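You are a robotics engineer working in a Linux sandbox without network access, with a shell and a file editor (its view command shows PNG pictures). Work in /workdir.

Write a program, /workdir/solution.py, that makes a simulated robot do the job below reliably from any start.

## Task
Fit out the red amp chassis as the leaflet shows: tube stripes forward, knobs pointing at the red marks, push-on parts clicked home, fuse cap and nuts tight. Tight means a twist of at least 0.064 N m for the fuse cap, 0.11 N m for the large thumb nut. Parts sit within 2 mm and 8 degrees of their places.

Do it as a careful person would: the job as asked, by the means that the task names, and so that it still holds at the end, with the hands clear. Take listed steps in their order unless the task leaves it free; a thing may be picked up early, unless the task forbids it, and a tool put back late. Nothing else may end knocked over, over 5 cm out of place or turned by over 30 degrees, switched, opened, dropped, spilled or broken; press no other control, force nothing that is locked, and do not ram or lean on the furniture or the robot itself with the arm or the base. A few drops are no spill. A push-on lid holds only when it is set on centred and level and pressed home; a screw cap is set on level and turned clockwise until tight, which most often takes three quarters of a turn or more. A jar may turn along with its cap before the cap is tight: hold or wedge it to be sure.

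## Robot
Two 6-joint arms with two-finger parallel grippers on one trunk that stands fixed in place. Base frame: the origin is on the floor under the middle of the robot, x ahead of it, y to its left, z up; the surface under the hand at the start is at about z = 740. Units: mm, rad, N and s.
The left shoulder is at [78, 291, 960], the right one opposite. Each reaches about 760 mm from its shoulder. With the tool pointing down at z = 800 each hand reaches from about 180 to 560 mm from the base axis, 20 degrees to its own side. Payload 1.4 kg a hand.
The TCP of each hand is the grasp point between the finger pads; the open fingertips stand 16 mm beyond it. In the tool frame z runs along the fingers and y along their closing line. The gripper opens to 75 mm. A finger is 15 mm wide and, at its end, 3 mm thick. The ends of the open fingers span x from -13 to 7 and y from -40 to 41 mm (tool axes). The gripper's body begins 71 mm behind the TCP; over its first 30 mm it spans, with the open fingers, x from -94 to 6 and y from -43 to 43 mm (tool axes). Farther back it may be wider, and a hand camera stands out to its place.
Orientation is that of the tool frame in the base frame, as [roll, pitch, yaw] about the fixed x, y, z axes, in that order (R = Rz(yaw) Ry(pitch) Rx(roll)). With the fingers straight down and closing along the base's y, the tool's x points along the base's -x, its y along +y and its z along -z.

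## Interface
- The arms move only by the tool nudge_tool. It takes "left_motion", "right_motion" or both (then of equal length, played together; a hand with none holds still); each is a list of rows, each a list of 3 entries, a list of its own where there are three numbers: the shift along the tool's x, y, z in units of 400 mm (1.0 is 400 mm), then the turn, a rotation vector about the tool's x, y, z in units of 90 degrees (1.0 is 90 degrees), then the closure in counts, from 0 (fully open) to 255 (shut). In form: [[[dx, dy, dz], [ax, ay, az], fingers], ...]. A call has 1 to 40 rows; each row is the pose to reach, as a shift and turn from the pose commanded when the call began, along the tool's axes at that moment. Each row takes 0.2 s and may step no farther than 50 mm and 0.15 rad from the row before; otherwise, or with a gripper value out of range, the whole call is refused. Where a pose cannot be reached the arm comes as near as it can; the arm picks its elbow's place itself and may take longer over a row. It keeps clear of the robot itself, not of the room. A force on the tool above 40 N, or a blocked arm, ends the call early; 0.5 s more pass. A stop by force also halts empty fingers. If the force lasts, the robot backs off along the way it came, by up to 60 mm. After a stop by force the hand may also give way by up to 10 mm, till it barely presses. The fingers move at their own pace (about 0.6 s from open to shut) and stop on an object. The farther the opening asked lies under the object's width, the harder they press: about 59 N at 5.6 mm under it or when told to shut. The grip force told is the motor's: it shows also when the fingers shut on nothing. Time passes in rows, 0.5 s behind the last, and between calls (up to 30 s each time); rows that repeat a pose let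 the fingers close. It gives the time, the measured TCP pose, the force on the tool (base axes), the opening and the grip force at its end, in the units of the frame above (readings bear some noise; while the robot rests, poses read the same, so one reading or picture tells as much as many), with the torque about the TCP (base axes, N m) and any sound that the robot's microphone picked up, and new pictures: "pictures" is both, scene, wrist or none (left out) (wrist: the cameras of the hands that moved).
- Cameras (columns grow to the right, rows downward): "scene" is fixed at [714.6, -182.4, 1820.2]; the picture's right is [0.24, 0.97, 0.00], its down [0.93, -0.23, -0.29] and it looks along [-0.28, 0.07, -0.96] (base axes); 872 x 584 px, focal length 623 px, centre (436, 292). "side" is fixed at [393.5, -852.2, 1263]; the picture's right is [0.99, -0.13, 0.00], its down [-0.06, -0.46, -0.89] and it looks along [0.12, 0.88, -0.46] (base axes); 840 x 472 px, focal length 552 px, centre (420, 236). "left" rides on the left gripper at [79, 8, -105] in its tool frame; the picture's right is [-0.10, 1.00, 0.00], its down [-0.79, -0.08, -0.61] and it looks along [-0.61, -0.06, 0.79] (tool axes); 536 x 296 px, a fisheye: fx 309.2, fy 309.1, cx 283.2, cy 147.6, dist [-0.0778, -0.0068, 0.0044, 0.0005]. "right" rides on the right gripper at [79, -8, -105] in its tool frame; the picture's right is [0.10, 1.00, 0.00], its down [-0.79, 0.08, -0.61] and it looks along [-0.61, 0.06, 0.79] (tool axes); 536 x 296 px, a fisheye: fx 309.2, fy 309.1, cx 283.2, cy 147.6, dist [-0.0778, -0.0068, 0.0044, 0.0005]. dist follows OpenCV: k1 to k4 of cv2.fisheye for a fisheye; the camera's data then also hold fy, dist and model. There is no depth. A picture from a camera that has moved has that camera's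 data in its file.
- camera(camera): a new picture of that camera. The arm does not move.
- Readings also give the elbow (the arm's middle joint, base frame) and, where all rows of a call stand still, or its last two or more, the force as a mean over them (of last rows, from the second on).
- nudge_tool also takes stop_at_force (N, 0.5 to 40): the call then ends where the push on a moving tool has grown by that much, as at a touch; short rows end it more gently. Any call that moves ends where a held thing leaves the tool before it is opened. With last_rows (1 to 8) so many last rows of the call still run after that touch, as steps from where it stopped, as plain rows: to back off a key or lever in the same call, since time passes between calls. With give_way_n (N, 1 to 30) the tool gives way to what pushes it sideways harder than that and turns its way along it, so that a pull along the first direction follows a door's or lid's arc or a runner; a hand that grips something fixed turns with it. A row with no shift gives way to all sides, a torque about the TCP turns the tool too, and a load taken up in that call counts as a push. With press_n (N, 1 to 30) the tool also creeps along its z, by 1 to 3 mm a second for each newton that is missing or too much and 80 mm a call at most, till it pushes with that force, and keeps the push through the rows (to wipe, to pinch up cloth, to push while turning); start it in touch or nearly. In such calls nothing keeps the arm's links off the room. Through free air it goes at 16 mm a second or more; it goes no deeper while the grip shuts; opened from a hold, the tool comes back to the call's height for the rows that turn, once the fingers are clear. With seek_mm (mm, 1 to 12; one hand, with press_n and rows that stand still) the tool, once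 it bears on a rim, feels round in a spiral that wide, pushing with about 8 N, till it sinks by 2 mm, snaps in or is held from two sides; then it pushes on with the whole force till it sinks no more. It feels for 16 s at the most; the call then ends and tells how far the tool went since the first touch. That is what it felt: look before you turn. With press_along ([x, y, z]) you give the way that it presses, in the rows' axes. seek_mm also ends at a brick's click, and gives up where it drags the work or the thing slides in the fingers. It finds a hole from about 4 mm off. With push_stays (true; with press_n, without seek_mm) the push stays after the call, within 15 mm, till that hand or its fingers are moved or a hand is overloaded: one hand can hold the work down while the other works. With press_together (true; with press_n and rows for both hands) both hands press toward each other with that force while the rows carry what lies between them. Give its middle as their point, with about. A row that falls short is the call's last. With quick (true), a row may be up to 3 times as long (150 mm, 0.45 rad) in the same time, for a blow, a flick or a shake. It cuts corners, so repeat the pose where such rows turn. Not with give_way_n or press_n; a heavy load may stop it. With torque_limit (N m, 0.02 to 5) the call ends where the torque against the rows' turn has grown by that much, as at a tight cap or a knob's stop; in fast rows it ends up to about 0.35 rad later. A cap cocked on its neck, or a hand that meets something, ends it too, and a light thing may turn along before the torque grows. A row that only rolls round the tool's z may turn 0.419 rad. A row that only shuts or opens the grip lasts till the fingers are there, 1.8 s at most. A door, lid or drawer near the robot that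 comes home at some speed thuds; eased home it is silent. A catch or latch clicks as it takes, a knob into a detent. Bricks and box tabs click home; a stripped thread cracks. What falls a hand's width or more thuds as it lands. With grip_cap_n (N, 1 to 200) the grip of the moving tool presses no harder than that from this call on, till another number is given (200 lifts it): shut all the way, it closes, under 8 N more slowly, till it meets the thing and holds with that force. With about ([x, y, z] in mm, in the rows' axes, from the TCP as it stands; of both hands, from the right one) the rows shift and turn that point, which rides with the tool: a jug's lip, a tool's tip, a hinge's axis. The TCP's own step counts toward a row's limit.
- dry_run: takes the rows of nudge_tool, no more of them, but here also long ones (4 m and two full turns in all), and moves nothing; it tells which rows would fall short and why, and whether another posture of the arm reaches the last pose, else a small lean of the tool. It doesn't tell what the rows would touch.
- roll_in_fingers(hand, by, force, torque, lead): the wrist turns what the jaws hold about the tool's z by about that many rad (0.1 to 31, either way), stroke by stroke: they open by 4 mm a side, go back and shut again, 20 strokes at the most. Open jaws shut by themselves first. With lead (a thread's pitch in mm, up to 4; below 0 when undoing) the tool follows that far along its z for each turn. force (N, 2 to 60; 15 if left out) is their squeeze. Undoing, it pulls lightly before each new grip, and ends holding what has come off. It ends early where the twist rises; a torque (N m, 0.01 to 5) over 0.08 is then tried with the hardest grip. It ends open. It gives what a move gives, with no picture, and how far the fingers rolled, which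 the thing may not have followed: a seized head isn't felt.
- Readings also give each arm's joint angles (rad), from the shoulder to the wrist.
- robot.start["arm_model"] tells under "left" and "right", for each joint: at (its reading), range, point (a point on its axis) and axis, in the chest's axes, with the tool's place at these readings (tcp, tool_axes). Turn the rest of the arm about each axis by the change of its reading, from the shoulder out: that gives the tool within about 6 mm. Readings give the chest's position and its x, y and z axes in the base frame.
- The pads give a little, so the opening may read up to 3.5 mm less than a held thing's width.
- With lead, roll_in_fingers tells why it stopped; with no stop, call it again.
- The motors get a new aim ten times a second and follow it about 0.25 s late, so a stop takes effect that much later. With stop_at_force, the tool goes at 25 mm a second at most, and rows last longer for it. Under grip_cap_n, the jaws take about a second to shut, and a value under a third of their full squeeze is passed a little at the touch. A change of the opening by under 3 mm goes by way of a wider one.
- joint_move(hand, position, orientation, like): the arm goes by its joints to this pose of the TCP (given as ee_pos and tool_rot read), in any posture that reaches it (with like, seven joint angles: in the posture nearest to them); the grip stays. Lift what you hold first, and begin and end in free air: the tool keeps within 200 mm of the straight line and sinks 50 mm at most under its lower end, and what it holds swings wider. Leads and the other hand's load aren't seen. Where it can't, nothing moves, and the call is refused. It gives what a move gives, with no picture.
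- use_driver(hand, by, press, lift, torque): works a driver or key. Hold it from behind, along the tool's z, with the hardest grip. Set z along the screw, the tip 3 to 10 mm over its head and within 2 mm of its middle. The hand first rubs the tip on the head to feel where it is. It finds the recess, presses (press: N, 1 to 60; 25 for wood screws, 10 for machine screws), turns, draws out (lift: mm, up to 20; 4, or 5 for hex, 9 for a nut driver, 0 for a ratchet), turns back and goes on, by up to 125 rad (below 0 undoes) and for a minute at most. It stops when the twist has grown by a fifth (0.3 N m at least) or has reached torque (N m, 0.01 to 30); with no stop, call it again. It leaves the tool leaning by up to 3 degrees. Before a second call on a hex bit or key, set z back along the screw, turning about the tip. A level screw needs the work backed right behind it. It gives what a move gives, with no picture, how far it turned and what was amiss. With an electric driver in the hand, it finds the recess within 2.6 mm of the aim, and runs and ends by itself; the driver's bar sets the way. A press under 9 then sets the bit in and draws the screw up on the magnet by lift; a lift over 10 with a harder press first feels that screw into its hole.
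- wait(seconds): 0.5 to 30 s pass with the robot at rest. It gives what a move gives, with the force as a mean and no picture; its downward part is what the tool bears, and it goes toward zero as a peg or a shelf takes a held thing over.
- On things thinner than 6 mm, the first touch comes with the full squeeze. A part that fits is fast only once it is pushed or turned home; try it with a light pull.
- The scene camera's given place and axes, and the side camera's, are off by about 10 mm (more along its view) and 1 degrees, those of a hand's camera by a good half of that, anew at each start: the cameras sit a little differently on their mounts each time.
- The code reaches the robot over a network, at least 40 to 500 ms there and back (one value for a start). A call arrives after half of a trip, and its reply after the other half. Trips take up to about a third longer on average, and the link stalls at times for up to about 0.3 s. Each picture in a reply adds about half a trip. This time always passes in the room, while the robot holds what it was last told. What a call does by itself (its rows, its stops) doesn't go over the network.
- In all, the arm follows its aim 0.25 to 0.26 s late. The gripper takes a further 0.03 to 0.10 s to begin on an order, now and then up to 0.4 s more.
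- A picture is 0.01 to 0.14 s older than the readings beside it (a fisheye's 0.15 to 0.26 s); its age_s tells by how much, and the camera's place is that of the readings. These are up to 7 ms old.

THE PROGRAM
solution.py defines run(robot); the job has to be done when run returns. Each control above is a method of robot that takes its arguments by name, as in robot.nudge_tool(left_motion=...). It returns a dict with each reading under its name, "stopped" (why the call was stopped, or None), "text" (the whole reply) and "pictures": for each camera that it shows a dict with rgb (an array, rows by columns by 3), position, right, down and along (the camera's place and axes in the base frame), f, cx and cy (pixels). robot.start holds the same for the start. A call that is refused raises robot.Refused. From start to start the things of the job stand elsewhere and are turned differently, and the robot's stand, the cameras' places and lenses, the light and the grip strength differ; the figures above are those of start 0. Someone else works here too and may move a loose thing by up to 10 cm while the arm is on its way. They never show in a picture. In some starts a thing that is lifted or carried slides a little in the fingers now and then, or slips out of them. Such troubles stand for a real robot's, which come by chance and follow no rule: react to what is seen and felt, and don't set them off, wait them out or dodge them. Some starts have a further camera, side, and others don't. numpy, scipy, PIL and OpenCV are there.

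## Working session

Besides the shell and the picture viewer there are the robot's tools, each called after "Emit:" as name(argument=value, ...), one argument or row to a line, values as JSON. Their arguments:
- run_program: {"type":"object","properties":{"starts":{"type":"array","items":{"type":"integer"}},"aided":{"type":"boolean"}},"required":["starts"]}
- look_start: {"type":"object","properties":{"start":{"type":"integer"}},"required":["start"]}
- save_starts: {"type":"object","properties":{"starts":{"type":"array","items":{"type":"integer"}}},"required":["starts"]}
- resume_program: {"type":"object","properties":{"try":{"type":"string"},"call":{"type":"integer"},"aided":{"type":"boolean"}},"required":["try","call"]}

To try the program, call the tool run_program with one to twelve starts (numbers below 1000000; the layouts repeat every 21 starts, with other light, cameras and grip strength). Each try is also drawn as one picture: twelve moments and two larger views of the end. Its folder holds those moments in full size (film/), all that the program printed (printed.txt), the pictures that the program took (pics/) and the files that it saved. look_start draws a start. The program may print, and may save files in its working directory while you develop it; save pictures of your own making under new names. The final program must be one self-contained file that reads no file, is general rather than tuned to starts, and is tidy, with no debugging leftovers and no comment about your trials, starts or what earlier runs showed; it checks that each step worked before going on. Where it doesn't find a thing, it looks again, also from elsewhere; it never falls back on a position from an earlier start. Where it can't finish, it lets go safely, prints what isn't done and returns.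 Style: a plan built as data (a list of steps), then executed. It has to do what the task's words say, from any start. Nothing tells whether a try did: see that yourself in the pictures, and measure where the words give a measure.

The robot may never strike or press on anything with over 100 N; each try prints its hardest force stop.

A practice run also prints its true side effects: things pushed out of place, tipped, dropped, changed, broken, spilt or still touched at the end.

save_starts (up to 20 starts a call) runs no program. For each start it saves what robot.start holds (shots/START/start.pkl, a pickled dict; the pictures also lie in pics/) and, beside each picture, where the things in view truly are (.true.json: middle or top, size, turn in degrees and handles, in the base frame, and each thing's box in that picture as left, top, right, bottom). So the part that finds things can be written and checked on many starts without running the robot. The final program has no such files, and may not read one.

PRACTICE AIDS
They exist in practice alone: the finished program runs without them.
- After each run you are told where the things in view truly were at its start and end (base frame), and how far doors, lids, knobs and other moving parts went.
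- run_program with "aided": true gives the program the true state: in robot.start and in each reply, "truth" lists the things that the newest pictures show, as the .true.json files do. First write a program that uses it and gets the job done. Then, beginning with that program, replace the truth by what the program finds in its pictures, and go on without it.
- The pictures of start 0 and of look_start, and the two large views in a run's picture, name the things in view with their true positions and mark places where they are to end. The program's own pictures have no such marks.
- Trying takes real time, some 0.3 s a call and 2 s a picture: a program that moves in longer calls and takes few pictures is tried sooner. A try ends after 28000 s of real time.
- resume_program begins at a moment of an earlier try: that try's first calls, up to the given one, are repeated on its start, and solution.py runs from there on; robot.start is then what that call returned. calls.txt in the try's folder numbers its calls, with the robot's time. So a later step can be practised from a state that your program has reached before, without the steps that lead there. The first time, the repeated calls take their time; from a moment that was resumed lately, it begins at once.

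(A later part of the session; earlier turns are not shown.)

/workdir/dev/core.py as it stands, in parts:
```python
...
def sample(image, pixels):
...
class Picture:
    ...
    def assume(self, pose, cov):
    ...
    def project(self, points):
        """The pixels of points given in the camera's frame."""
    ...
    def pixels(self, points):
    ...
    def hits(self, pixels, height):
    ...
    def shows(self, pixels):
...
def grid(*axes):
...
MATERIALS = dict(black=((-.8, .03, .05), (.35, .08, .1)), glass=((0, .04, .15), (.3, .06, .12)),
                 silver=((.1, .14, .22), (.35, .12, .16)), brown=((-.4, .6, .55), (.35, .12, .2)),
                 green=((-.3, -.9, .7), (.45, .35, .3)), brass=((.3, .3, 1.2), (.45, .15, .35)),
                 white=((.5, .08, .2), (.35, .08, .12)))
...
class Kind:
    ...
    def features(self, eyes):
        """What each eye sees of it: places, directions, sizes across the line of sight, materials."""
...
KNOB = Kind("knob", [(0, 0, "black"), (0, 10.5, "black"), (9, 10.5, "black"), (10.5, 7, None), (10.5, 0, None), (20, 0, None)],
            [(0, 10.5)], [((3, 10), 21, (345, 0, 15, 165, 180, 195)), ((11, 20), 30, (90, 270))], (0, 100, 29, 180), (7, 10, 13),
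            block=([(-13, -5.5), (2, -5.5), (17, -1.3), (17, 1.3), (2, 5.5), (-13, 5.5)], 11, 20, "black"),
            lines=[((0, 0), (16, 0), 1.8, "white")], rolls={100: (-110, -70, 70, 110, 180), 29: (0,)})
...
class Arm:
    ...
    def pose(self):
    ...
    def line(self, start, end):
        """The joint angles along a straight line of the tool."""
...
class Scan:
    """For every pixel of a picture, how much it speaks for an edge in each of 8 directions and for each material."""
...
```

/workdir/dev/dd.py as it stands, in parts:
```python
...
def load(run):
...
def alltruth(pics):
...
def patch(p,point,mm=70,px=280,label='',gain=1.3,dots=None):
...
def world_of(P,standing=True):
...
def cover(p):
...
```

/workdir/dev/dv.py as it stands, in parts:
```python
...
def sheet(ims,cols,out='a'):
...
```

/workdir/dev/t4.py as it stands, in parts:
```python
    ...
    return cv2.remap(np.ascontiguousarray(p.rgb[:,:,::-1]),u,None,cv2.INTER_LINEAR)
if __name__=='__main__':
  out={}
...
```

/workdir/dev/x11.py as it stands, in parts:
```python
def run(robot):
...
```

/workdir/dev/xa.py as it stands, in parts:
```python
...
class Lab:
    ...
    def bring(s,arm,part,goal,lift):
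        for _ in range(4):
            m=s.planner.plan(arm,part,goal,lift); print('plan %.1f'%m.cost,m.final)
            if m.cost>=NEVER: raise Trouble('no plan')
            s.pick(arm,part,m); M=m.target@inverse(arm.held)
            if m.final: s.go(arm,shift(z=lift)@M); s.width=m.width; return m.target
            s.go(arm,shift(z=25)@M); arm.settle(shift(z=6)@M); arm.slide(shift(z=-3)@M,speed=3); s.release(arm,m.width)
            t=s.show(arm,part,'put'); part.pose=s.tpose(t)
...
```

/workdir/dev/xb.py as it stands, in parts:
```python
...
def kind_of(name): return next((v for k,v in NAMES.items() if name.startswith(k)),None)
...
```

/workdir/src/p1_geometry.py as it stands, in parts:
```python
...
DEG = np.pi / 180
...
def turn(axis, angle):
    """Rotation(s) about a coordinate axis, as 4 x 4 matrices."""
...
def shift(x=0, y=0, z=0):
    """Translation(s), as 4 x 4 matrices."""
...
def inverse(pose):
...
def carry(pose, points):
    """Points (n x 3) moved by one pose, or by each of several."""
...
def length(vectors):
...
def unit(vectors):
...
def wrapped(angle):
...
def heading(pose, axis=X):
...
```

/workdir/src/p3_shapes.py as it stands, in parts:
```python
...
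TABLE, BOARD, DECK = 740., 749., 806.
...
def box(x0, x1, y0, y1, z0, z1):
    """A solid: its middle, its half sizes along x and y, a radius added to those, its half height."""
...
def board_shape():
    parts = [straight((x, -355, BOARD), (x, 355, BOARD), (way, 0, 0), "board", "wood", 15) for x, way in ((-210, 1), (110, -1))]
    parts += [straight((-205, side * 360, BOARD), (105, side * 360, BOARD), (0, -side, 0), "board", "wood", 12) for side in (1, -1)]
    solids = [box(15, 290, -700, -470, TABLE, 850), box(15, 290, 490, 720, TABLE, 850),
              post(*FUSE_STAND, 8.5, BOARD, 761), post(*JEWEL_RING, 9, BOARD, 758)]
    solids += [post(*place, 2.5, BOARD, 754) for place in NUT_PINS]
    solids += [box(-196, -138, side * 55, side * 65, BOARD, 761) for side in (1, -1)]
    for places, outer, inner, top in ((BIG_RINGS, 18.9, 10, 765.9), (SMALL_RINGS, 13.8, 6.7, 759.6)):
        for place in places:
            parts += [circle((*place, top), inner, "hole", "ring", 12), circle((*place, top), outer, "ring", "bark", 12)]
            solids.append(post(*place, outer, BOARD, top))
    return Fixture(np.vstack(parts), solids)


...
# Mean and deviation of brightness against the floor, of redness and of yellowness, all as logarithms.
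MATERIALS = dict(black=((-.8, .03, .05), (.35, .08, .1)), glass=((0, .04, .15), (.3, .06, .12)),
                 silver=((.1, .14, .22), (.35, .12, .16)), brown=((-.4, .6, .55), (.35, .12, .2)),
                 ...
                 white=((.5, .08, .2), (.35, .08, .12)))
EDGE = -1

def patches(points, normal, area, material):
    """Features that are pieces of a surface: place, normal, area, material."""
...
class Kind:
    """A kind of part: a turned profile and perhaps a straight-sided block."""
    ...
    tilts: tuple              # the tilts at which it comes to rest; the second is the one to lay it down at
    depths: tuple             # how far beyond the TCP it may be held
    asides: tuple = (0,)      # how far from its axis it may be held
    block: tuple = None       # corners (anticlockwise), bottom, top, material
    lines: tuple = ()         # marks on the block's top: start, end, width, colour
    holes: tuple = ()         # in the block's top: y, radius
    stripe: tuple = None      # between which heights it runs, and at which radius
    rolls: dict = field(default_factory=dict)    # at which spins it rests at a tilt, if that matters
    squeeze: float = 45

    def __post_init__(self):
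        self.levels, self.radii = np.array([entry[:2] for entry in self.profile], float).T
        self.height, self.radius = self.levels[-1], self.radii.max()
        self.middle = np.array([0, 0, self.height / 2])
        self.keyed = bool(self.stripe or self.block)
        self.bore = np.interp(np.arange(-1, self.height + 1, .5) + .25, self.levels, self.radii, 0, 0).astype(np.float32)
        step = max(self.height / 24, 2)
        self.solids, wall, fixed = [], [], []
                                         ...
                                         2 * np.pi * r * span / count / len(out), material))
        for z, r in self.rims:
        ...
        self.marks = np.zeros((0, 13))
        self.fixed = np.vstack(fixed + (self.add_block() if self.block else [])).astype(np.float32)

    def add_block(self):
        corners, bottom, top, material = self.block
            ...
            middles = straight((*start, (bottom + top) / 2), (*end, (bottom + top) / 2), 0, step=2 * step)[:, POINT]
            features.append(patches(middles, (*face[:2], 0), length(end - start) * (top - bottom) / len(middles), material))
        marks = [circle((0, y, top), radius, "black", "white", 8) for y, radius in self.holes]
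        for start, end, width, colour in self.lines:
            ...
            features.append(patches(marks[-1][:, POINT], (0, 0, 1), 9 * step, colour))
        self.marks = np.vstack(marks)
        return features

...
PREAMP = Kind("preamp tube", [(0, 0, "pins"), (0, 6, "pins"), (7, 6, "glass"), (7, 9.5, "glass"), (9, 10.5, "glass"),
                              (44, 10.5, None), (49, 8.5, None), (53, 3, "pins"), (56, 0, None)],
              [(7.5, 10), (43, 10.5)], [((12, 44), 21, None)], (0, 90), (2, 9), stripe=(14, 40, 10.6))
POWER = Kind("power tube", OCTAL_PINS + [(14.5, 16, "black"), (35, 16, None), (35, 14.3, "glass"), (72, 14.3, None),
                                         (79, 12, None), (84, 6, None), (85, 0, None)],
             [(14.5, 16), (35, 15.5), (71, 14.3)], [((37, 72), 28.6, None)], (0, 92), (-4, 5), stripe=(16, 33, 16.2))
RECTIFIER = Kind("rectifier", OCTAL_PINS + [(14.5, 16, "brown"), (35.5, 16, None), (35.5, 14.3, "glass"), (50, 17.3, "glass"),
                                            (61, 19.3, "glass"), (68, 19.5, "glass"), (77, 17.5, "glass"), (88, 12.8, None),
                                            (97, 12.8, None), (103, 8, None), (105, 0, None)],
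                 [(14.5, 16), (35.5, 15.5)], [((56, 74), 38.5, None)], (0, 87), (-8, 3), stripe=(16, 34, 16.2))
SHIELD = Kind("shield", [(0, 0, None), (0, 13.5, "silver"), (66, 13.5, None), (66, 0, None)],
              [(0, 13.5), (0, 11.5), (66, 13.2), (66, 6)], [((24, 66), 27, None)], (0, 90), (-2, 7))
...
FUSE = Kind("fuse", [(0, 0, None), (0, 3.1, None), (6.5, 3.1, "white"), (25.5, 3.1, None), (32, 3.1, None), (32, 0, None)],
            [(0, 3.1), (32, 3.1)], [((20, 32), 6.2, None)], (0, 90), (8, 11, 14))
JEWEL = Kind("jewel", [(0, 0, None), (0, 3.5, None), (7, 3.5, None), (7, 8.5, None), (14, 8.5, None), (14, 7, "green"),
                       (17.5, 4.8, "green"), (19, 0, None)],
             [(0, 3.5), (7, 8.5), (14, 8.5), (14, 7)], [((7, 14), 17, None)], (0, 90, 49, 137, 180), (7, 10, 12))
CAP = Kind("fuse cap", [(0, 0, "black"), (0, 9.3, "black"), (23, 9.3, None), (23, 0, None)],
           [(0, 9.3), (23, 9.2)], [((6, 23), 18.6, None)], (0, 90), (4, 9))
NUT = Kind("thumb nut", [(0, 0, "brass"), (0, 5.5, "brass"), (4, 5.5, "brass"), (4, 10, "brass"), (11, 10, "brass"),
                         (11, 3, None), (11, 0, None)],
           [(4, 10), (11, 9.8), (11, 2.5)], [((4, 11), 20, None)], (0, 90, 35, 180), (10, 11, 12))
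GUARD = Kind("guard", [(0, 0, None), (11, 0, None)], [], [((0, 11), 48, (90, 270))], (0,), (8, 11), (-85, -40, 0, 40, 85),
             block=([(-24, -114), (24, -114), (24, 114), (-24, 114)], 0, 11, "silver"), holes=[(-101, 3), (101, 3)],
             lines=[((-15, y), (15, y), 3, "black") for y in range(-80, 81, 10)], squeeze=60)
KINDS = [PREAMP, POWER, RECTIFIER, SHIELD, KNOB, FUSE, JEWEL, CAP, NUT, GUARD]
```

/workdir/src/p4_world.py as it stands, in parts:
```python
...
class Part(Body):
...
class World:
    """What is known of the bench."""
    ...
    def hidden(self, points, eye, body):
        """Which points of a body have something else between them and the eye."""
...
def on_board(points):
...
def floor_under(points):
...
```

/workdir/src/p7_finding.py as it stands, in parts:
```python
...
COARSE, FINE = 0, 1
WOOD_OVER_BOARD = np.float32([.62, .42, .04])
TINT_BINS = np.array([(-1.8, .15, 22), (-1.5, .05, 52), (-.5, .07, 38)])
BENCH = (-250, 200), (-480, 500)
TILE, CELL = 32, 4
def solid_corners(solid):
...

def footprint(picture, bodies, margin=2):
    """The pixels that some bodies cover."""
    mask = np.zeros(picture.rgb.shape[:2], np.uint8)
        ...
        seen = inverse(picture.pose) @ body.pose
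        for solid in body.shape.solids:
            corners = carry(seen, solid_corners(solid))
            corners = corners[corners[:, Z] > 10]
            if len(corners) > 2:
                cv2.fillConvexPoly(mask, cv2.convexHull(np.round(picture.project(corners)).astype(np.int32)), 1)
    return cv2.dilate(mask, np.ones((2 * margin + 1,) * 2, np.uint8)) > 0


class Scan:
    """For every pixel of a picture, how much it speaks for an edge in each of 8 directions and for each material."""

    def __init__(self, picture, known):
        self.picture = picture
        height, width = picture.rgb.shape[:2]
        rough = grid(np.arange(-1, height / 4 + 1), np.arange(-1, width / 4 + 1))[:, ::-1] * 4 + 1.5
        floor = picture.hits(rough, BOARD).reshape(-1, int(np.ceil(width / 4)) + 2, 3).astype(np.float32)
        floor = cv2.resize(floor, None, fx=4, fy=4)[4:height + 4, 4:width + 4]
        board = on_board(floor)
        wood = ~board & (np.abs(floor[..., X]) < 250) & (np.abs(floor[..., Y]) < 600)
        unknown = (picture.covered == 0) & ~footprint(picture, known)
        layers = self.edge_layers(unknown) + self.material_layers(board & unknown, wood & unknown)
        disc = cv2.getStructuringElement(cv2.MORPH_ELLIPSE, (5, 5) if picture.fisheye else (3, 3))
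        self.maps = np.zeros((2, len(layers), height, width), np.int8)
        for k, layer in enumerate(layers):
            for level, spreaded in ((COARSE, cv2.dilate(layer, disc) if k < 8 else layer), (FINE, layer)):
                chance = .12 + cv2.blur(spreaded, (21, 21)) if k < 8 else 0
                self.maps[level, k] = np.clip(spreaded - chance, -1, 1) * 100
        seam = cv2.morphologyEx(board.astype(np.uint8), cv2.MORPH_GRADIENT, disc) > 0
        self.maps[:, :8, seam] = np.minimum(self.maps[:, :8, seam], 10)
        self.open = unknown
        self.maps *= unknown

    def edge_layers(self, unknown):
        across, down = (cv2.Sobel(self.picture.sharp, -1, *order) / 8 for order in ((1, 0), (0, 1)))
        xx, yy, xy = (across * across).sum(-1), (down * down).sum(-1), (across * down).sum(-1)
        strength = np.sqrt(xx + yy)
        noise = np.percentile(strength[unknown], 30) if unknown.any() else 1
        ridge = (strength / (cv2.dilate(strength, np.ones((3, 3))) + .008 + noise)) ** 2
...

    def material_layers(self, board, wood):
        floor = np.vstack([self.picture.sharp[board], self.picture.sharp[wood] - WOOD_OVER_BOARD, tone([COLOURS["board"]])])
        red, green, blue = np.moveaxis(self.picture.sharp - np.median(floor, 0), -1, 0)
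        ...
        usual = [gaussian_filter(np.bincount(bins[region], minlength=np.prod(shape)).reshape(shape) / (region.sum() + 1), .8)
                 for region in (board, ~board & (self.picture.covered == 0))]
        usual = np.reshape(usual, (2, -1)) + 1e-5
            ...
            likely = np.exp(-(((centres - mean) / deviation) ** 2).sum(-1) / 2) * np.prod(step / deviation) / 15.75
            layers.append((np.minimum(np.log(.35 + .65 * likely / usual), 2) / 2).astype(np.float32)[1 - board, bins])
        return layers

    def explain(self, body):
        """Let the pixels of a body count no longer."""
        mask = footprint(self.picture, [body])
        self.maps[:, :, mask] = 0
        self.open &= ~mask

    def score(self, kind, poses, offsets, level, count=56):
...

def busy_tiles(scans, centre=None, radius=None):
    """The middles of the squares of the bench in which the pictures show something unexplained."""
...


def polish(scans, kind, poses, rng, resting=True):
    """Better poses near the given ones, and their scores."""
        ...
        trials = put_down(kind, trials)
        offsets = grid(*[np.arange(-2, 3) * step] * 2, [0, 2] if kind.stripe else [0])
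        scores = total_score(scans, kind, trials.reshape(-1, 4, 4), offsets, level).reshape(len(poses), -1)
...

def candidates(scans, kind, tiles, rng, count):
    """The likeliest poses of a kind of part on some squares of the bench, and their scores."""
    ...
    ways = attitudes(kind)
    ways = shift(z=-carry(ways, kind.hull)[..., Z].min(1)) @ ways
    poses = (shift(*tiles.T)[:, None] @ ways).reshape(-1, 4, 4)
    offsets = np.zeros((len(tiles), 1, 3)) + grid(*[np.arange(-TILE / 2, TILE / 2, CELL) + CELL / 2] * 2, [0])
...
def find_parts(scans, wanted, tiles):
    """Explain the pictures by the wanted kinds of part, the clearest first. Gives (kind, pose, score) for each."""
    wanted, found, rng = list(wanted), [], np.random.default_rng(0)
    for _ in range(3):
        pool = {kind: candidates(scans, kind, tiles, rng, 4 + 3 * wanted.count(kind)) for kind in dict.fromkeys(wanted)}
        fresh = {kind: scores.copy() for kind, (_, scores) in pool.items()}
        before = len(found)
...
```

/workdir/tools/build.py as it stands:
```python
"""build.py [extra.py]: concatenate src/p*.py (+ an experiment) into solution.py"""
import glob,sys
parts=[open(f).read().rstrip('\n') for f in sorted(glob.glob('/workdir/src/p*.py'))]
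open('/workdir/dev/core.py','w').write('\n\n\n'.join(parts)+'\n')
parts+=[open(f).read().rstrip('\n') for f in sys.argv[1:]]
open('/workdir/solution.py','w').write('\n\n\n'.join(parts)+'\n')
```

```bash
cd /workdir
cd dev; cat > de.py <<'E'
from dd import *
RUNS=sorted(glob.glob('/workdir/runs/01[123]_start*'),key=lambda r:int(r.split('start')[1])%21); RUNS={int(r.split('start')[1])%21:r.split('/')[-1] for r in RUNS}
def load2(run):
    P=load(RUNS.get(run,run)); P=[p for p in P if 'M' in p.e]
    for p in P:
        p.pose=p.e['M']; p.assume(p.pose,p.e['cov'])
        if p.fisheye: cover(p)
    w=World(); w.c=P[0].e['c']; e=[p.e for p in P if 'easel' in p.e][-1]; w.chassis.pose=e['chassis']; w.easel.pose=e['easel']; w.others=[w.easel]; w.base=w.trunk.pose=e['base']
    if not w.c.any(): w.c=np.r_[[t for p in P for t in p.e['truth'] if t['name']=='tube guard'][0]['centre'][:2],0]+(167,0,0)
    return w,P
E
cat > an14.py <<'E'
from de import *
for n in (1,4,11,15,17,10):
    w,P=load2(n); seen=[]
    for p in P:
        for t in p.e['truth']:
            if not any(a==t['name'] and length(np.subtract(b,t['centre']))<5 for a,b in seen):
                if p.i>18: print(n,p.i,p.tag,t['name'],np.array(t['centre'])-w.c,'tilt',t['tilt'],'cam',p.pose[:3,3].round(),'prev',P[P.index(p)-1].pose[:3,3].round())
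                seen.append((t['name'],t['centre']))
print(P[5].e['truth'][2])
E
python3 an14.py
```

```text
1 55 close knob pointer knob [-153.  305.  759.] tilt 0 cam [-88. 346. 827.] prev [-181.  179.  880.]
4 34 close fuse cap fuse cap [ -28. -275.  760.] tilt 0 cam [-151. -296.  881.] prev [ -52. -214.  959.]
11 35 close fuse cap fuse cap [-130. -161.  760.] tilt 0 cam [-153. -147.  928.] prev [-264. -121.  803.]
15 30 close jewel green pilot jewel [ -18. -447.  749.] tilt 90 cam [ -74. -490.  840.] prev [  -5. -364.  924.]
10 24 close power tube black power tube [  86. -252.  773.] tilt 72 cam [ 110. -263.  988.] prev [ -24. -241.  868.]
{'name': 'small preamp tube', 'centre': [582.0, 195.0, 759.0], 'size': [21.0, 21.0, 56.0], 'yaw': 47.0, 'tilt': 90, 'foot_top_z': [744.0, 774.0]}
```

```bash
cd /workdir/dev; cat > an15.py <<'E'
from de import *
out={}; WB=[]
for n in range(21):
    w,P=load2(n); T=alltruth([p for p in P if p.tag=='survey']); w.parts=world_of(P).parts if False else []
    for t in T:
        k=kind_of(t['name'])
        if t['tilt']<3: w.parts.append(Part(k,shift(*np.array(t['centre'])-w.c)@turn(Z,(t['yaw']+90)*DEG)@shift(-2*(k is KNOB),0,-k.height/2+.5*(k.height%2)),None))
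    for p in [p for p in P if p.tag!='further'][::2]:
        if p.i>22 and n in (1,4,11,15,17,10): continue
        s=Scan(p,[w.chassis,w.board]); 
        g=grid(np.arange(-240,200,15),np.arange(-450,451,15),[745]); u=p.pixels(g); ok=p.shows(u)&(carry(inverse(p.pose),g)[:,2]>30); g,u=g[ok],u[ok]; ok=s.open[u[:,1].astype(int),u[:,0].astype(int)]; b=on_board(g)
        if (ok&b).sum()>30 and (ok&~b).sum()>30: WB.append(np.median(sample(p.sharp,u[ok&~b]),0)-np.median(sample(p.sharp,u[ok&b]),0))
        for part in w.parts:
            seen=inverse(p.pose)@part.pose
            if not 40<seen[2,3]<(450 if p.fisheye else 2000): continue
            pts,d,sz,m=part.shape.features(inverse(seen)[None,:3,3]); ok=(m>=0)&(sz[0]>.25*part.shape.fixed[:,6].mean()*0+1e-3)
            W=carry(part.pose,pts[0]); u=p.pixels(W); ok&=p.shows(u)&((unit(inverse(seen)[:3,3]-pts[0])*d[0]).sum(1)>.45)
            if not ok.any(): continue
            ok[ok]=~w.hidden(W[ok],p.pose[:3,3],part); v=sample(s.tints.astype(np.float32),u[ok])
            for mm in set(m[ok]): out.setdefault((part.shape.name,list(MATERIALS)[mm]),[]).append(v[m[ok]==mm])
print('wood',np.percentile(WB,[10,50,90],axis=0))
for k,v in sorted(out.items()):
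    v=np.vstack(v); print(k,len(v),*np.percentile(v,[5,25,50,75,95],axis=0).T.round(2))
pickle.dump(out,open('/tmp/mat.pkl','wb'))
E
time python3 an15.py
```

```text
wood [[ 0.31  0.2  -0.03]
 [ 0.54  0.39  0.11]
 [ 0.73  0.58  0.31]]
('fuse', 'white') 777 [-0.35 -0.13 -0.01  0.11  0.26] [0.06 0.12 0.16 0.21 0.29] [0.07 0.17 0.22 0.29 0.4 ]
('fuse cap', 'black') 2521 [-1.55 -1.35 -1.22 -1.08 -0.6 ] [-0.01  0.02  0.05  0.08  0.16] [-0.03  0.02  0.06  0.09  0.21]
('guard', 'black') 5087 [-0.51 -0.03  0.2   0.45  0.88] [0.03 0.06 0.09 0.11 0.15] [-0.01  0.09  0.12  0.16  0.25]
('guard', 'silver') 550 [-1.53 -1.15 -0.57 -0.14  0.13] [0.   0.03 0.07 0.15 0.28] [-0.    0.04  0.09  0.18  0.33]
('jewel', 'green') 1492 [-0.68 -0.42 -0.29 -0.14  0.14] [-1.05 -0.81 -0.57 -0.26 -0.  ] [0.26 0.5  0.67 0.77 0.84]
('knob', 'black') 5932 [-1.65 -1.44 -1.24 -0.93 -0.3 ] [-0.01  0.02  0.05  0.09  0.2 ] [-0.04  0.02  0.07  0.13  0.37]
('knob', 'white') 899 [-0.52  0.05  0.25  0.38  0.59] [0.05 0.06 0.08 0.09 0.15] [0.08 0.1  0.13 0.16 0.28]
('power tube', 'black') 2067 [-1.32 -1.15 -1.03 -0.88 -0.03] [0.06 0.1  0.14 0.17 0.24] [0.06 0.12 0.18 0.25 0.36]
('power tube', 'glass') 3682 [-0.35 -0.25 -0.13  0.03  0.22] [0.02 0.05 0.06 0.07 0.1 ] [0.09 0.13 0.15 0.19 0.24]
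('preamp tube', 'glass') 7332 [-0.43 -0.3  -0.17 -0.03  0.19] [0.01 0.04 0.06 0.08 0.12] [0.06 0.11 0.14 0.17 0.24]
('rectifier', 'brown') 9 [-0.95 -0.78 -0.69 -0.67 -0.63] [0.34 0.41 0.47 0.5  0.52] [0.33 0.36 0.44 0.47 0.5 ]
('rectifier', 'glass') 40 [-0.34 -0.23 -0.16 -0.09  0.02] [0.02 0.05 0.06 0.07 0.15] [0.11 0.13 0.15 0.17 0.18]
('shield', 'silver') 9450 [-0.4  -0.16 -0.01  0.14  0.37] [0.03 0.09 0.13 0.17 0.21] [0.02 0.11 0.19 0.25 0.33]
('thumb nut', 'brass') 2434 [-0.91 -0.6  -0.1   0.22  0.83] [0.03 0.19 0.26 0.29 0.36] [0.12 0.58 0.79 0.93 1.14]
real	1m7.944s
user	1m3.722s
sys	0m4.150s
```

```bash
cd /workdir/dev; cat > o9.py <<'E'
from de import *
ims=[]
for n in (0,9):
    w,P=load2(n)
    for p in [p for p in P if p.tag=='close guard']:
        g=grid(np.arange(-167+35,-167-35,-.25),np.arange(125,-125,-.25),[771.5]); u=p.pixels(g).reshape(280,1000,2).astype(np.float32)
        im=cv2.remap(np.ascontiguousarray(p.rgb[:,:,::-1]),u,None,cv2.INTER_CUBIC)
        for y in range(-120,121,10): cv2.line(im,(int((125-y)*4),0),(int((125-y)*4),8+8*(y%50==0)),(0,0,255))
        for x in range(-30,31,10): cv2.line(im,(0,int((35-x)*4)),(10,int((35-x)*4)),(0,0,255))
        ims.append(im)
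sheet(ims[:3],1,'a')
V=[]
for n in (0,3,9,12):
    w,P=load2(n)
    for p in P[:17]:
        u=p.pixels(np.array([95,-414,775.]))
        if p.shows(u) and carry(inverse(p.pose),[[95,-414,775.]])[0,2]>50: V.append(Scan(p,[w.chassis,w.board]).tints[int(u[1])-4:int(u[1])+5,int(u[0])-4:int(u[0])+5].reshape(-1,3))
print(np.percentile(np.vstack(V).astype(float),[10,25,50,75,90],axis=0).T)
E
rm -f ../v/a.png; python3 o9.py
```

```text
[[-0.71 -0.6  -0.48 -0.31 -0.08]
 [-0.32 -0.28 -0.23 -0.16 -0.06]
 [ 0.18  0.24  0.29  0.32  0.36]]
```

View /workdir/v/a.png

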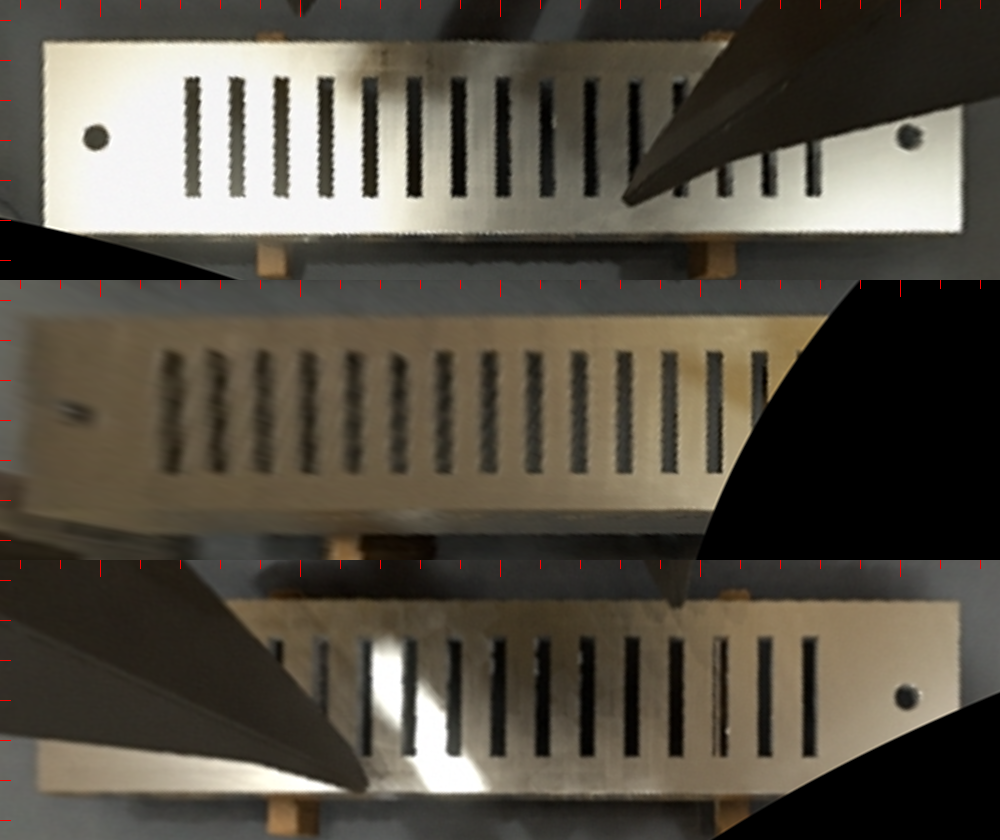

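```bash
cd /workdir; python3 - <<'E'
s=open('src/p3_shapes.py').read()
i=s.index('MATERIALS = dict('); j=s.index('EDGE = -1')
s=s[:i]+'''MATERIALS = dict(black=((-1.15, .08, .1), (.33, .07, .1)), glass=((-.15, .06, .145), (.22, .04, .055)),
                 silver=((0, .13, .18), (.28, .06, .1)), brown=((-.6, .47, .45), (.25, .1, .12)),
                 green=((-.28, -.65, .65), (.25, .3, .18)), brass=((-.1, .25, .82), (.5, .08, .22)),
                 white=((.25, .08, .13), (.3, .05, .08)), moss=((-.5, -.24, .29), (.25, .08, .08)))
'''+s[j:]
s=s.replace('''    solids += [box(-196, -138, side * 55, side * 65, BOARD, 761) for side in (1, -1)]
''','''    solids += [box(-197, -137, side * 51, side * 60, BOARD, 761) for side in (1, -1)]
''')
s=s.replace('''for y in range(-80, 81, 10)], squeeze=60)
KINDS = [PREAMP, POWER, RECTIFIER, SHIELD, KNOB, FUSE, JEWEL, CAP, NUT, GUARD]''','''for y in range(-77, 78, 11)], lifts=(0, 12), squeeze=60)
BALL = [(35 - 25.5 * np.cos(angle), 25.5 * np.sin(angle), "moss") for angle in np.arange(60, 181, 20) * DEG]
DISH = Kind("dish", [(0, 0, None), (22, 0, None)] + BALL, [], [], (0,), (),
            block=([(-32, -32), (32, -32), (32, 32), (-32, 32)], 0, 23, "white"))''')
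s=s.replace('lines=[((-15, y), (15, y), 3, "black")','lines=[((-15, y), (15, y), 3.6, "black")')
s=s.replace('''    squeeze: float = 45
''','''    lifts: tuple = (0,)       # how far over the floor it may rest, in its holder
    squeeze: float = 45
''')
s=s.replace('(0, 90), (2, 9), stripe=(14, 40, 10.6))','(0, 90, 72), (2, 9), stripe=(14, 40, 10.6), lifts=(0, 3))')
s=s.replace('(0, 92), (-4, 5), stripe=(16, 33, 16.2))','(0, 92, 74, 102), (-4, 5), stripe=(16, 33, 16.2), lifts=(0, 2.5))')
s=s.replace('(0, 87), (-8, 3), stripe=(16, 34, 16.2))','(0, 87, 77, 100), (-8, 3), stripe=(16, 34, 16.2), lifts=(0, 2.5))')
s=s.replace("        self.marks = np.vstack(marks)\n","        self.marks = np.vstack([self.marks, *marks])\n")
s=s.replace('''            features.append(patches(middles, (*face[:2], 0), length(end - start) * (top - bottom) / len(middles), material))
''','''            area = length(end - start) * (top - bottom) / len(middles)
            features += [patches(middles, (*face[:2], 0), area, material)] if material else []
''')
s=s.replace('0, 11, "silver"), holes','0, 11, None), holes').replace('0, 23, "white"))','0, 23, None))')
s=s.replace('''        self.fixed = np.vstack(fixed + (self.add_block() if self.block else [])).astype(np.float32)
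''','''        self.fixed = np.vstack(fixed + (self.add_block() if self.block else [])).astype(np.float32)
        self.materials = np.unique(self.fixed[self.fixed[:, 7] != EDGE, 7]).astype(int)
''')
open('src/p3_shapes.py','w').write(s)

s=open('src/p7_finding.py').read()
s=s.replace("WOOD_OVER_BOARD = np.float32([.62, .42, .04])","WOOD_OVER_BOARD = np.float32([.54, .39, .11])")
s=s.replace("BENCH = (-250, 200), (-480, 500)","BENCH = (-256, 256), (-544, 544)")
s=s.replace('''def footprint(picture, bodies, margin=2):
    """The pixels that some bodies cover."""''','''def footprint(picture, bodies, margin=1, above=-np.inf):
    """The pixels that some bodies cover, or those of their solids that reach above a height."""''')
s=s.replace('''        for solid in body.shape.solids:
            corners = carry(seen, solid_corners(solid))
''','''        for solid in body.shape.solids:
            if body.pose[Z, 3] + solid[2] + solid[6] < above:
                continue
            corners = carry(seen, solid_corners(solid))
''')
i=s.index('class Scan'); j=s.index('    def edge_layers')
s=s[:i]+'''class Scan:
    """For every pixel of a picture, how much it speaks for an edge in each of 8 directions and for each material."""

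    def __init__(self, picture, world, known=()):
        self.picture = picture
        height, width = picture.rgb.shape[:2]
        rough = grid(np.arange(-1, height / 4 + 1), np.arange(-1, width / 4 + 1))[:, ::-1] * 4 + 1.5
        floor = picture.hits(rough, BOARD).reshape(-1, int(np.ceil(width / 4)) + 2, 3).astype(np.float32)
        floor = cv2.resize(floor, None, fx=4, fy=4)[4:height + 4, 4:width + 4]
        board = on_board(floor)
        wood = ~board & (np.abs(floor[..., X]) < 250) & (np.abs(floor[..., Y]) < 600)
        unknown = (picture.covered == 0) & ~footprint(picture, [world.chassis, *known], 2)
        unknown &= ~footprint(picture, [world.board], above=800)
        backdrop = footprint(picture, [world.board, *world.others])
        materials = self.material_layers(board & unknown & ~backdrop, wood & unknown & ~backdrop, board)
        wooden = (self.tints[..., 1] > .22) & (self.tints[..., 2] > .3)
        unknown &= ~(footprint(picture, [world.board], 2) & (cv2.dilate(np.uint8(wooden), np.ones((3, 3))) > 0))
        layers = self.edge_layers(unknown) + materials
        disc = cv2.getStructuringElement(cv2.MORPH_ELLIPSE, (5, 5) if picture.fisheye else (3, 3))
        self.maps = np.zeros((2, len(layers), height, width), np.int8)
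        for k, layer in enumerate(layers):
            for level, spreaded in ((COARSE, cv2.dilate(layer, disc) if k < 8 else layer), (FINE, layer)):
                chance = .12 + cv2.blur(spreaded, (21, 21)) if k < 8 else 0
                self.maps[level, k] = np.clip(spreaded - chance, -1, 1) * 100
        seam = cv2.morphologyEx(board.astype(np.uint8), cv2.MORPH_GRADIENT, disc) > 0
        self.maps[:, :, seam] = np.minimum(self.maps[:, :, seam], 10)
        self.maps *= unknown & ~footprint(picture, world.others)

'''+s[j:]
s=s.replace('''    def material_layers(self, board, wood):
''','''    def material_layers(self, board, wood, over_board):
''').replace("for region in (board, ~board & (self.picture.covered == 0))]","for region in (board, ~over_board & (self.picture.covered == 0))]").replace("[1 - board, bins]","[1 - over_board, bins]")
s=s.replace('''        mask = footprint(self.picture, [body])
        self.maps[:, :, mask] = 0
        self.open &= ~mask
''','''        self.maps[:, :, footprint(self.picture, [body])] = 0
''')
i=s.index('def busy_tiles'); j=s.index('def polish')
s=s[:i]+'''def bench_tiles(centre=None, radius=None):
    """The middles of the squares of the bench, or of those round a place."""
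    tiles = grid(*(np.arange(low, high, TILE) + TILE / 2 for low, high in BENCH), [0])
    return tiles if centre is None else tiles[length(tiles[:, :2] - centre[:2]) < radius + TILE / 2]


def promise(scans, tiles):
    """For each material, how strongly the pictures agree on it somewhere over each square."""
    cells = tiles[:, None] + grid(*[np.arange(-14, 15, 4)] * 2, [8, 18, 30])
    cells[..., Z] += floor_under(cells)
    total = np.zeros((len(MATERIALS),) + cells.shape[:2], np.float32)
    for scan in scans:
        picture = scan.picture
        local = carry(inverse(picture.pose), cells)
        pixels = picture.project(local)
        seen = picture.shows(pixels) & (local[..., Z] > 40) & ((length(local) < 520) | (not picture.fisheye))
        columns, rows = np.round(pixels[seen]).astype(int).T
        for k, layer in enumerate(scan.maps[FINE, 8:]):
            total[k, seen] += cv2.blur(layer.astype(np.float32), (5, 5) if picture.fisheye else (3, 3))[rows, columns]
    return total.max(-1)


'''+s[j:]
s=s.replace("[0, 2] if kind.stripe else [0])","kind.lifts)")
s=s.replace('''    ways = shift(z=-carry(ways, kind.hull)[..., Z].min(1)) @ ways
''','''    ways = shift(z=(kind.lifts[-1] if kind is GUARD else 0) - carry(ways, kind.hull)[..., Z].min(1)) @ ways
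''')
s=s.replace('''    for _ in range(3):
        pool = {kind: candidates(scans, kind, tiles, rng, 4 + 3 * wanted.count(kind)) for kind in dict.fromkeys(wanted)}
''','''    for _ in range(4):
        pool, promises = {}, promise(scans, tiles)
        for kind in dict.fromkeys(wanted):
            order = np.argsort(-promises[kind.materials].max(0))[:(3 + kind.height // 12) * (1 + wanted.count(kind))]
            pool[kind] = candidates(scans, kind, tiles[order], rng, 4 + 3 * wanted.count(kind))
''').replace("(3 + kind.height // 12)","int(4 + max(kind.height, kind.extent) // 12)").replace("max(kind.height, kind.extent)","np.ptp(kind.hull, axis=0).max()")
open('src/p7_finding.py','w').write(s)
E
python3 tools/build.py; cd dev; cat > t2.py <<'E'
from de import *
ALL=[PREAMP]*2+[SHIELD]*2+[POWER]*2+[RECTIFIER]+[KNOB]*3+[JEWEL,CAP,NUT,NUT,GUARD,FUSE,DISH]
def report(found,T,c):
    s=''; used=set()
    for k,pose,sc in found:
        if k is DISH: s+=f' dish:{sc:.0f}'+('' if min(length(pose[:2,3]-x) for x in ((95,-414),(219,-326)))<8 else f'[BAD {pose[:2,3].round()}]'); continue
        m=carry(pose,[k.middle+(2*(k is KNOB),0,0)])[0]; C=[t for t in T if kind_of(t['name']) is k]
        if not C: s+=f' {k.name[:4]}:{sc:.0f}?'; continue
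        t=min(C,key=lambda t:length(np.array(t['centre'])-c-m)); d=m-(np.array(t['centre'])-c)
        if k is NUT and len(C)==1 and length(d)>18 and sc>15: s+=f' nut2:{sc:.0f}'; continue
        tilt=np.arccos(pose[2,2].clip(-1,1))/DEG; bad=length(d)>4.5 or abs(tilt-t['tilt'])>12 or (k is KNOB and t['tilt']<3 and abs(wrapped(heading(pose)-(t['yaw']+90)*DEG))>.3)
        s+=f" {k.name.split()[-1 if k in(CAP,NUT) else 0][:4]}:{sc:.0f}"+(f"[BAD d{d.round()} t{tilt:.0f}/{t['tilt']}]" if bad else "")
    miss=list(ALL)
    for k,_,_ in found: miss.remove(k)
    return s+(' MISSING '+' '.join(k.name for k in miss) if miss else '')
def one(n):
    w,P=load2(n); P=[p for p in P if p.tag=='survey']; T=alltruth(P); t0=time.process_time(); S=[Scan(p,w) for p in P]
    F=find_parts(S,ALL,bench_tiles()); pickle.dump([(k.name,p,s) for k,p,s in F],open(f'/tmp/found{n}.pkl','wb')); return f'{n} %.0fs'%(time.process_time()-t0)+report(F,T,w.c)
if __name__=='__main__':
    from multiprocessing import Pool
    for r in Pool(2).imap(one,[int(a) for a in sys.argv[1:]] or range(21)): print(r,flush=True)
E
python3 t2.py
```

```text
0 17s dish:83 guar:149[BAD d[  0. -11.   0.] t0/0] cap:76 rect:70 powe:68 shie:59 prea:58 nut2:59 shie:43 knob:39 powe:34 knob:30 prea:20 jewe:19 nut:14[BAD d[195. -19.  11.] t13/0] fuse:9 knob:15[BAD d[  24. -249.    0.] t93/0]
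1 18s powe:102 powe:84 dish:75 nut:51 knob:48 prea:45 rect:46 cap:42 knob:36 nut2:31 shie:28 guar:25[BAD d[  1. 106.   0.] t0/0] fuse:14 jewe:9[BAD d[ 1. -2.  1.] t35/0] shie:4[BAD d[ 241. -639.   -9.] t0/0] knob:17 prea:6
2 18s dish:82 powe:67 shie:64 powe:64 shie:57 nut2:54 cap:53 knob:45 knob:38 rect:36 nut:31 guar:25[BAD d[ 1. 53.  0.] t0/0] prea:14 jewe:13 prea:11 fuse:9 knob:12
3 16s powe:125 rect:125 guar:114[BAD d[  1. -10.   0.] t0/0] cap:93 shie:85 nut2:81 dish:73 nut:57 knob:54 knob:38 knob:30 shie:23 prea:21 powe:19 prea:15 jewe:16 fuse:14
4 24s dish:86 shie:62 shie:61 powe:40 knob:40 nut:35 powe:35 nut2:36 rect:30[BAD d[-1.  2.  5.] t64/82] prea:25 cap:25 prea:20 fuse:10 knob:30 knob:17 jewe:7[BAD d[-165.  -34.    9.] t165/180] guar:3[BAD d[385. 104. -20.] t0/0]
5 24s rect:141 cap:74 dish:73 powe:73 nut2:48 jewe:41 knob:39 shie:37 powe:37 knob:35 nut:34 prea:24 prea:21 fuse:14 shie:30 knob:23 guar:4[BAD d[  1. 108.   0.] t0/0]
6 18s powe:109 rect:104 powe:86 cap:73 nut2:74 shie:59 shie:58 guar:54[BAD d[ 1. 54.  0.] t0/0] dish:40[BAD [ 227. -312.]] nut:38 knob:33 jewe:34[BAD d[ 2. -1.  1.] t14/0] prea:29 prea:27 knob:19 fuse:13 knob:17
7 19s rect:132 powe:97 powe:87 dish:76 cap:75 nut2:73 nut:60 knob:54 shie:49 prea:36 prea:33 shie:19 guar:16[BAD d[-70. 236.  -8.] t0/0] fuse:16 jewe:15 knob:12[BAD d[ 190. -461.    0.] t0/0] knob:9[BAD d[ 189. -538.    0.] t92/0]
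8 18s rect:130 guar:177[BAD d[  2. -10.   0.] t0/0] dish:88 powe:77 powe:68 nut2:68 shie:57 knob:55 cap:51 knob:41 nut:38[BAD d[ 2. -0.  2.] t17/0] shie:29 prea:25 prea:24 fuse:11 knob:29[BAD d[   8. -232.    0.] t101/0] jewe:4[BAD d[-81.  -3.   9.] t50/0]
9 17s dish:83 guar:98[BAD d[  1. -45.   0.] t0/0] powe:64 nut:61 shie:56 nut:51 rect:46 powe:42 knob:32 cap:32 shie:29 knob:29 prea:23 prea:21 fuse:11 jewe:5[BAD d[-128.  598.   10.] t128/90] knob:14
10 21s powe:94 powe:78 nut:75 rect:71 shie:68 knob:64 nut:54 cap:46 knob:32 knob:29 prea:29 dish:27 shie:17 prea:15 fuse:10 guar:5[BAD d[254. -41. -12.] t0/0] MISSING jewel
11 23s powe:69 nut2:57 shie:50 prea:42 nut:42 shie:40 cap:38 jewe:34[BAD d[ 2. -1.  1.] t16/0] guar:28[BAD d[-70. 233. -20.] t0/0] rect:23[BAD d[221. -12.  26.] t0/87] dish:17[BAD [ 223. -304.]] fuse:11 knob:9[BAD d[ 199. -408.    5.] t113/0] prea:8 knob:17 knob:10[BAD d[ 162. -421.   -1.] t105/0] powe:5[BAD d[11. 28.  0.] t92/92]
12 16s dish:80[BAD [  77. -418.]] cap:61 shie:55 powe:55[BAD d[-3.  2.  5.] t103/93] powe:55 nut2:54 rect:52 knob:49 nut:39 knob:32 knob:26 prea:17 shie:18 guar:11[BAD d[  1. -78.   0.] t0/0] prea:11 fuse:10 jewe:3[BAD d[-2. -1.  1.] t149/90]
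13 19s rect:92 shie:79 dish:70 cap:64 nut2:57 nut:57 knob:53 powe:50 powe:48 shie:29 jewe:26[BAD d[ 2. -2.  1.] t23/0] guar:24[BAD d[-68. 165.  -8.] t0/0] knob:24 prea:16 fuse:9 prea:14 MISSING knob
14 20s powe:95 dish:89 shie:62 nut2:63 shie:59 cap:58 prea:47 knob:36 powe:34[BAD d[19.  1.  2.] t89/92] nut:28 rect:28 prea:26 knob:24 knob:14[BAD d[-2.  1.  2.] t88/0] fuse:10 jewe:10[BAD d[1. 0. 1.] t25/0] guar:5[BAD d[414.  53. -20.] t0/0]
15 19s guar:117[BAD d[  1. -12.   0.] t0/0] dish:111[BAD [  60. -418.]] powe:101 powe:64 shie:61 cap:61 nut:49 knob:44 prea:22 rect:20 jewe:17 prea:17 nut:15 fuse:13 shie:49 knob:20 knob:14[BAD d[ 108. -493.    1.] t155/0]
16 23s rect:101 dish:86 powe:78 cap:78 powe:60 nut:58 prea:51 shie:43 nut2:41 knob:27 knob:19 shie:16 jewe:14 fuse:13 prea:12 guar:21[BAD d[  1. -65.   0.] t0/0] knob:12
17 18s rect:111 nut:80 powe:71 knob:63 cap:60 shie:56 nut2:57 dish:49[BAD [  86. -420.]] jewe:48 shie:42 prea:28 guar:25[BAD d[ 2. 97.  0.] t0/0] powe:26 fuse:18 prea:13 knob:22 knob:9[BAD d[  98. -429.    0.] t0/0]
18 17s powe:100 shie:91 dish:72 cap:65 nut2:58 shie:56 powe:45 knob:42 rect:42 knob:34 nut:30 guar:29[BAD d[  1. 108.   0.] t0/0] jewe:27 prea:25 prea:22 fuse:13 knob:23
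19 18s powe:130 guar:229 dish:105[BAD [  63. -418.]] powe:86 rect:86 nut2:79 cap:71 shie:67 knob:40 prea:35 jewe:35[BAD d[2. 1. 1.] t24/0] shie:28 prea:21 nut:17 knob:16 fuse:13 knob:13
20 21s powe:98 powe:79 dish:74 shie:55 knob:49 nut2:49 knob:41 rect:39 cap:30 prea:25 knob:22 prea:21 nut2:20 fuse:9 jewe:5 shie:9[BAD d[ 52.  73. -18.] t87/0] guar:3[BAD d[432. -72. -20.] t0/0]
```

```bash
cd /workdir/dev; cat > o9.py <<'E'
from de import *
ims=[]
for n,kinds in ((1,'preamp shield'),(7,'shield'),(16,'shield rect'),(19,'shield'),(11,'preamp power rect'),(4,'power'),(2,'preamp')):
    w,P=load2(n); T=alltruth(P)
    for p in P:
        if p.tag.startswith('close') and any(k in p.tag for k in kinds.split()):
            t=min([t for t in T if 'close '+kind_of(t['name']).name==p.tag],key=lambda t:length(np.array(t['centre'])-w.c-p.e['target'])); k=kind_of(t['name'])
            if k is SHIELD and t['tilt']<10: continue
            d=p.pose[:3,3]-p.e['target']; rel=wrapped(np.arctan2(d[1],d[0])-(t['yaw']-90)*DEG)/DEG
            ims.append(patch(p,np.array(t['centre'])-w.c,k.height*1.25,200,f"{n}.{p.i} t{t['tilt']} a{rel:.0f}"))
sheet(ims[:48],8,'a')
E
rm -f ../v/a.png; python3 o9.py
```

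```text
(no output)
```

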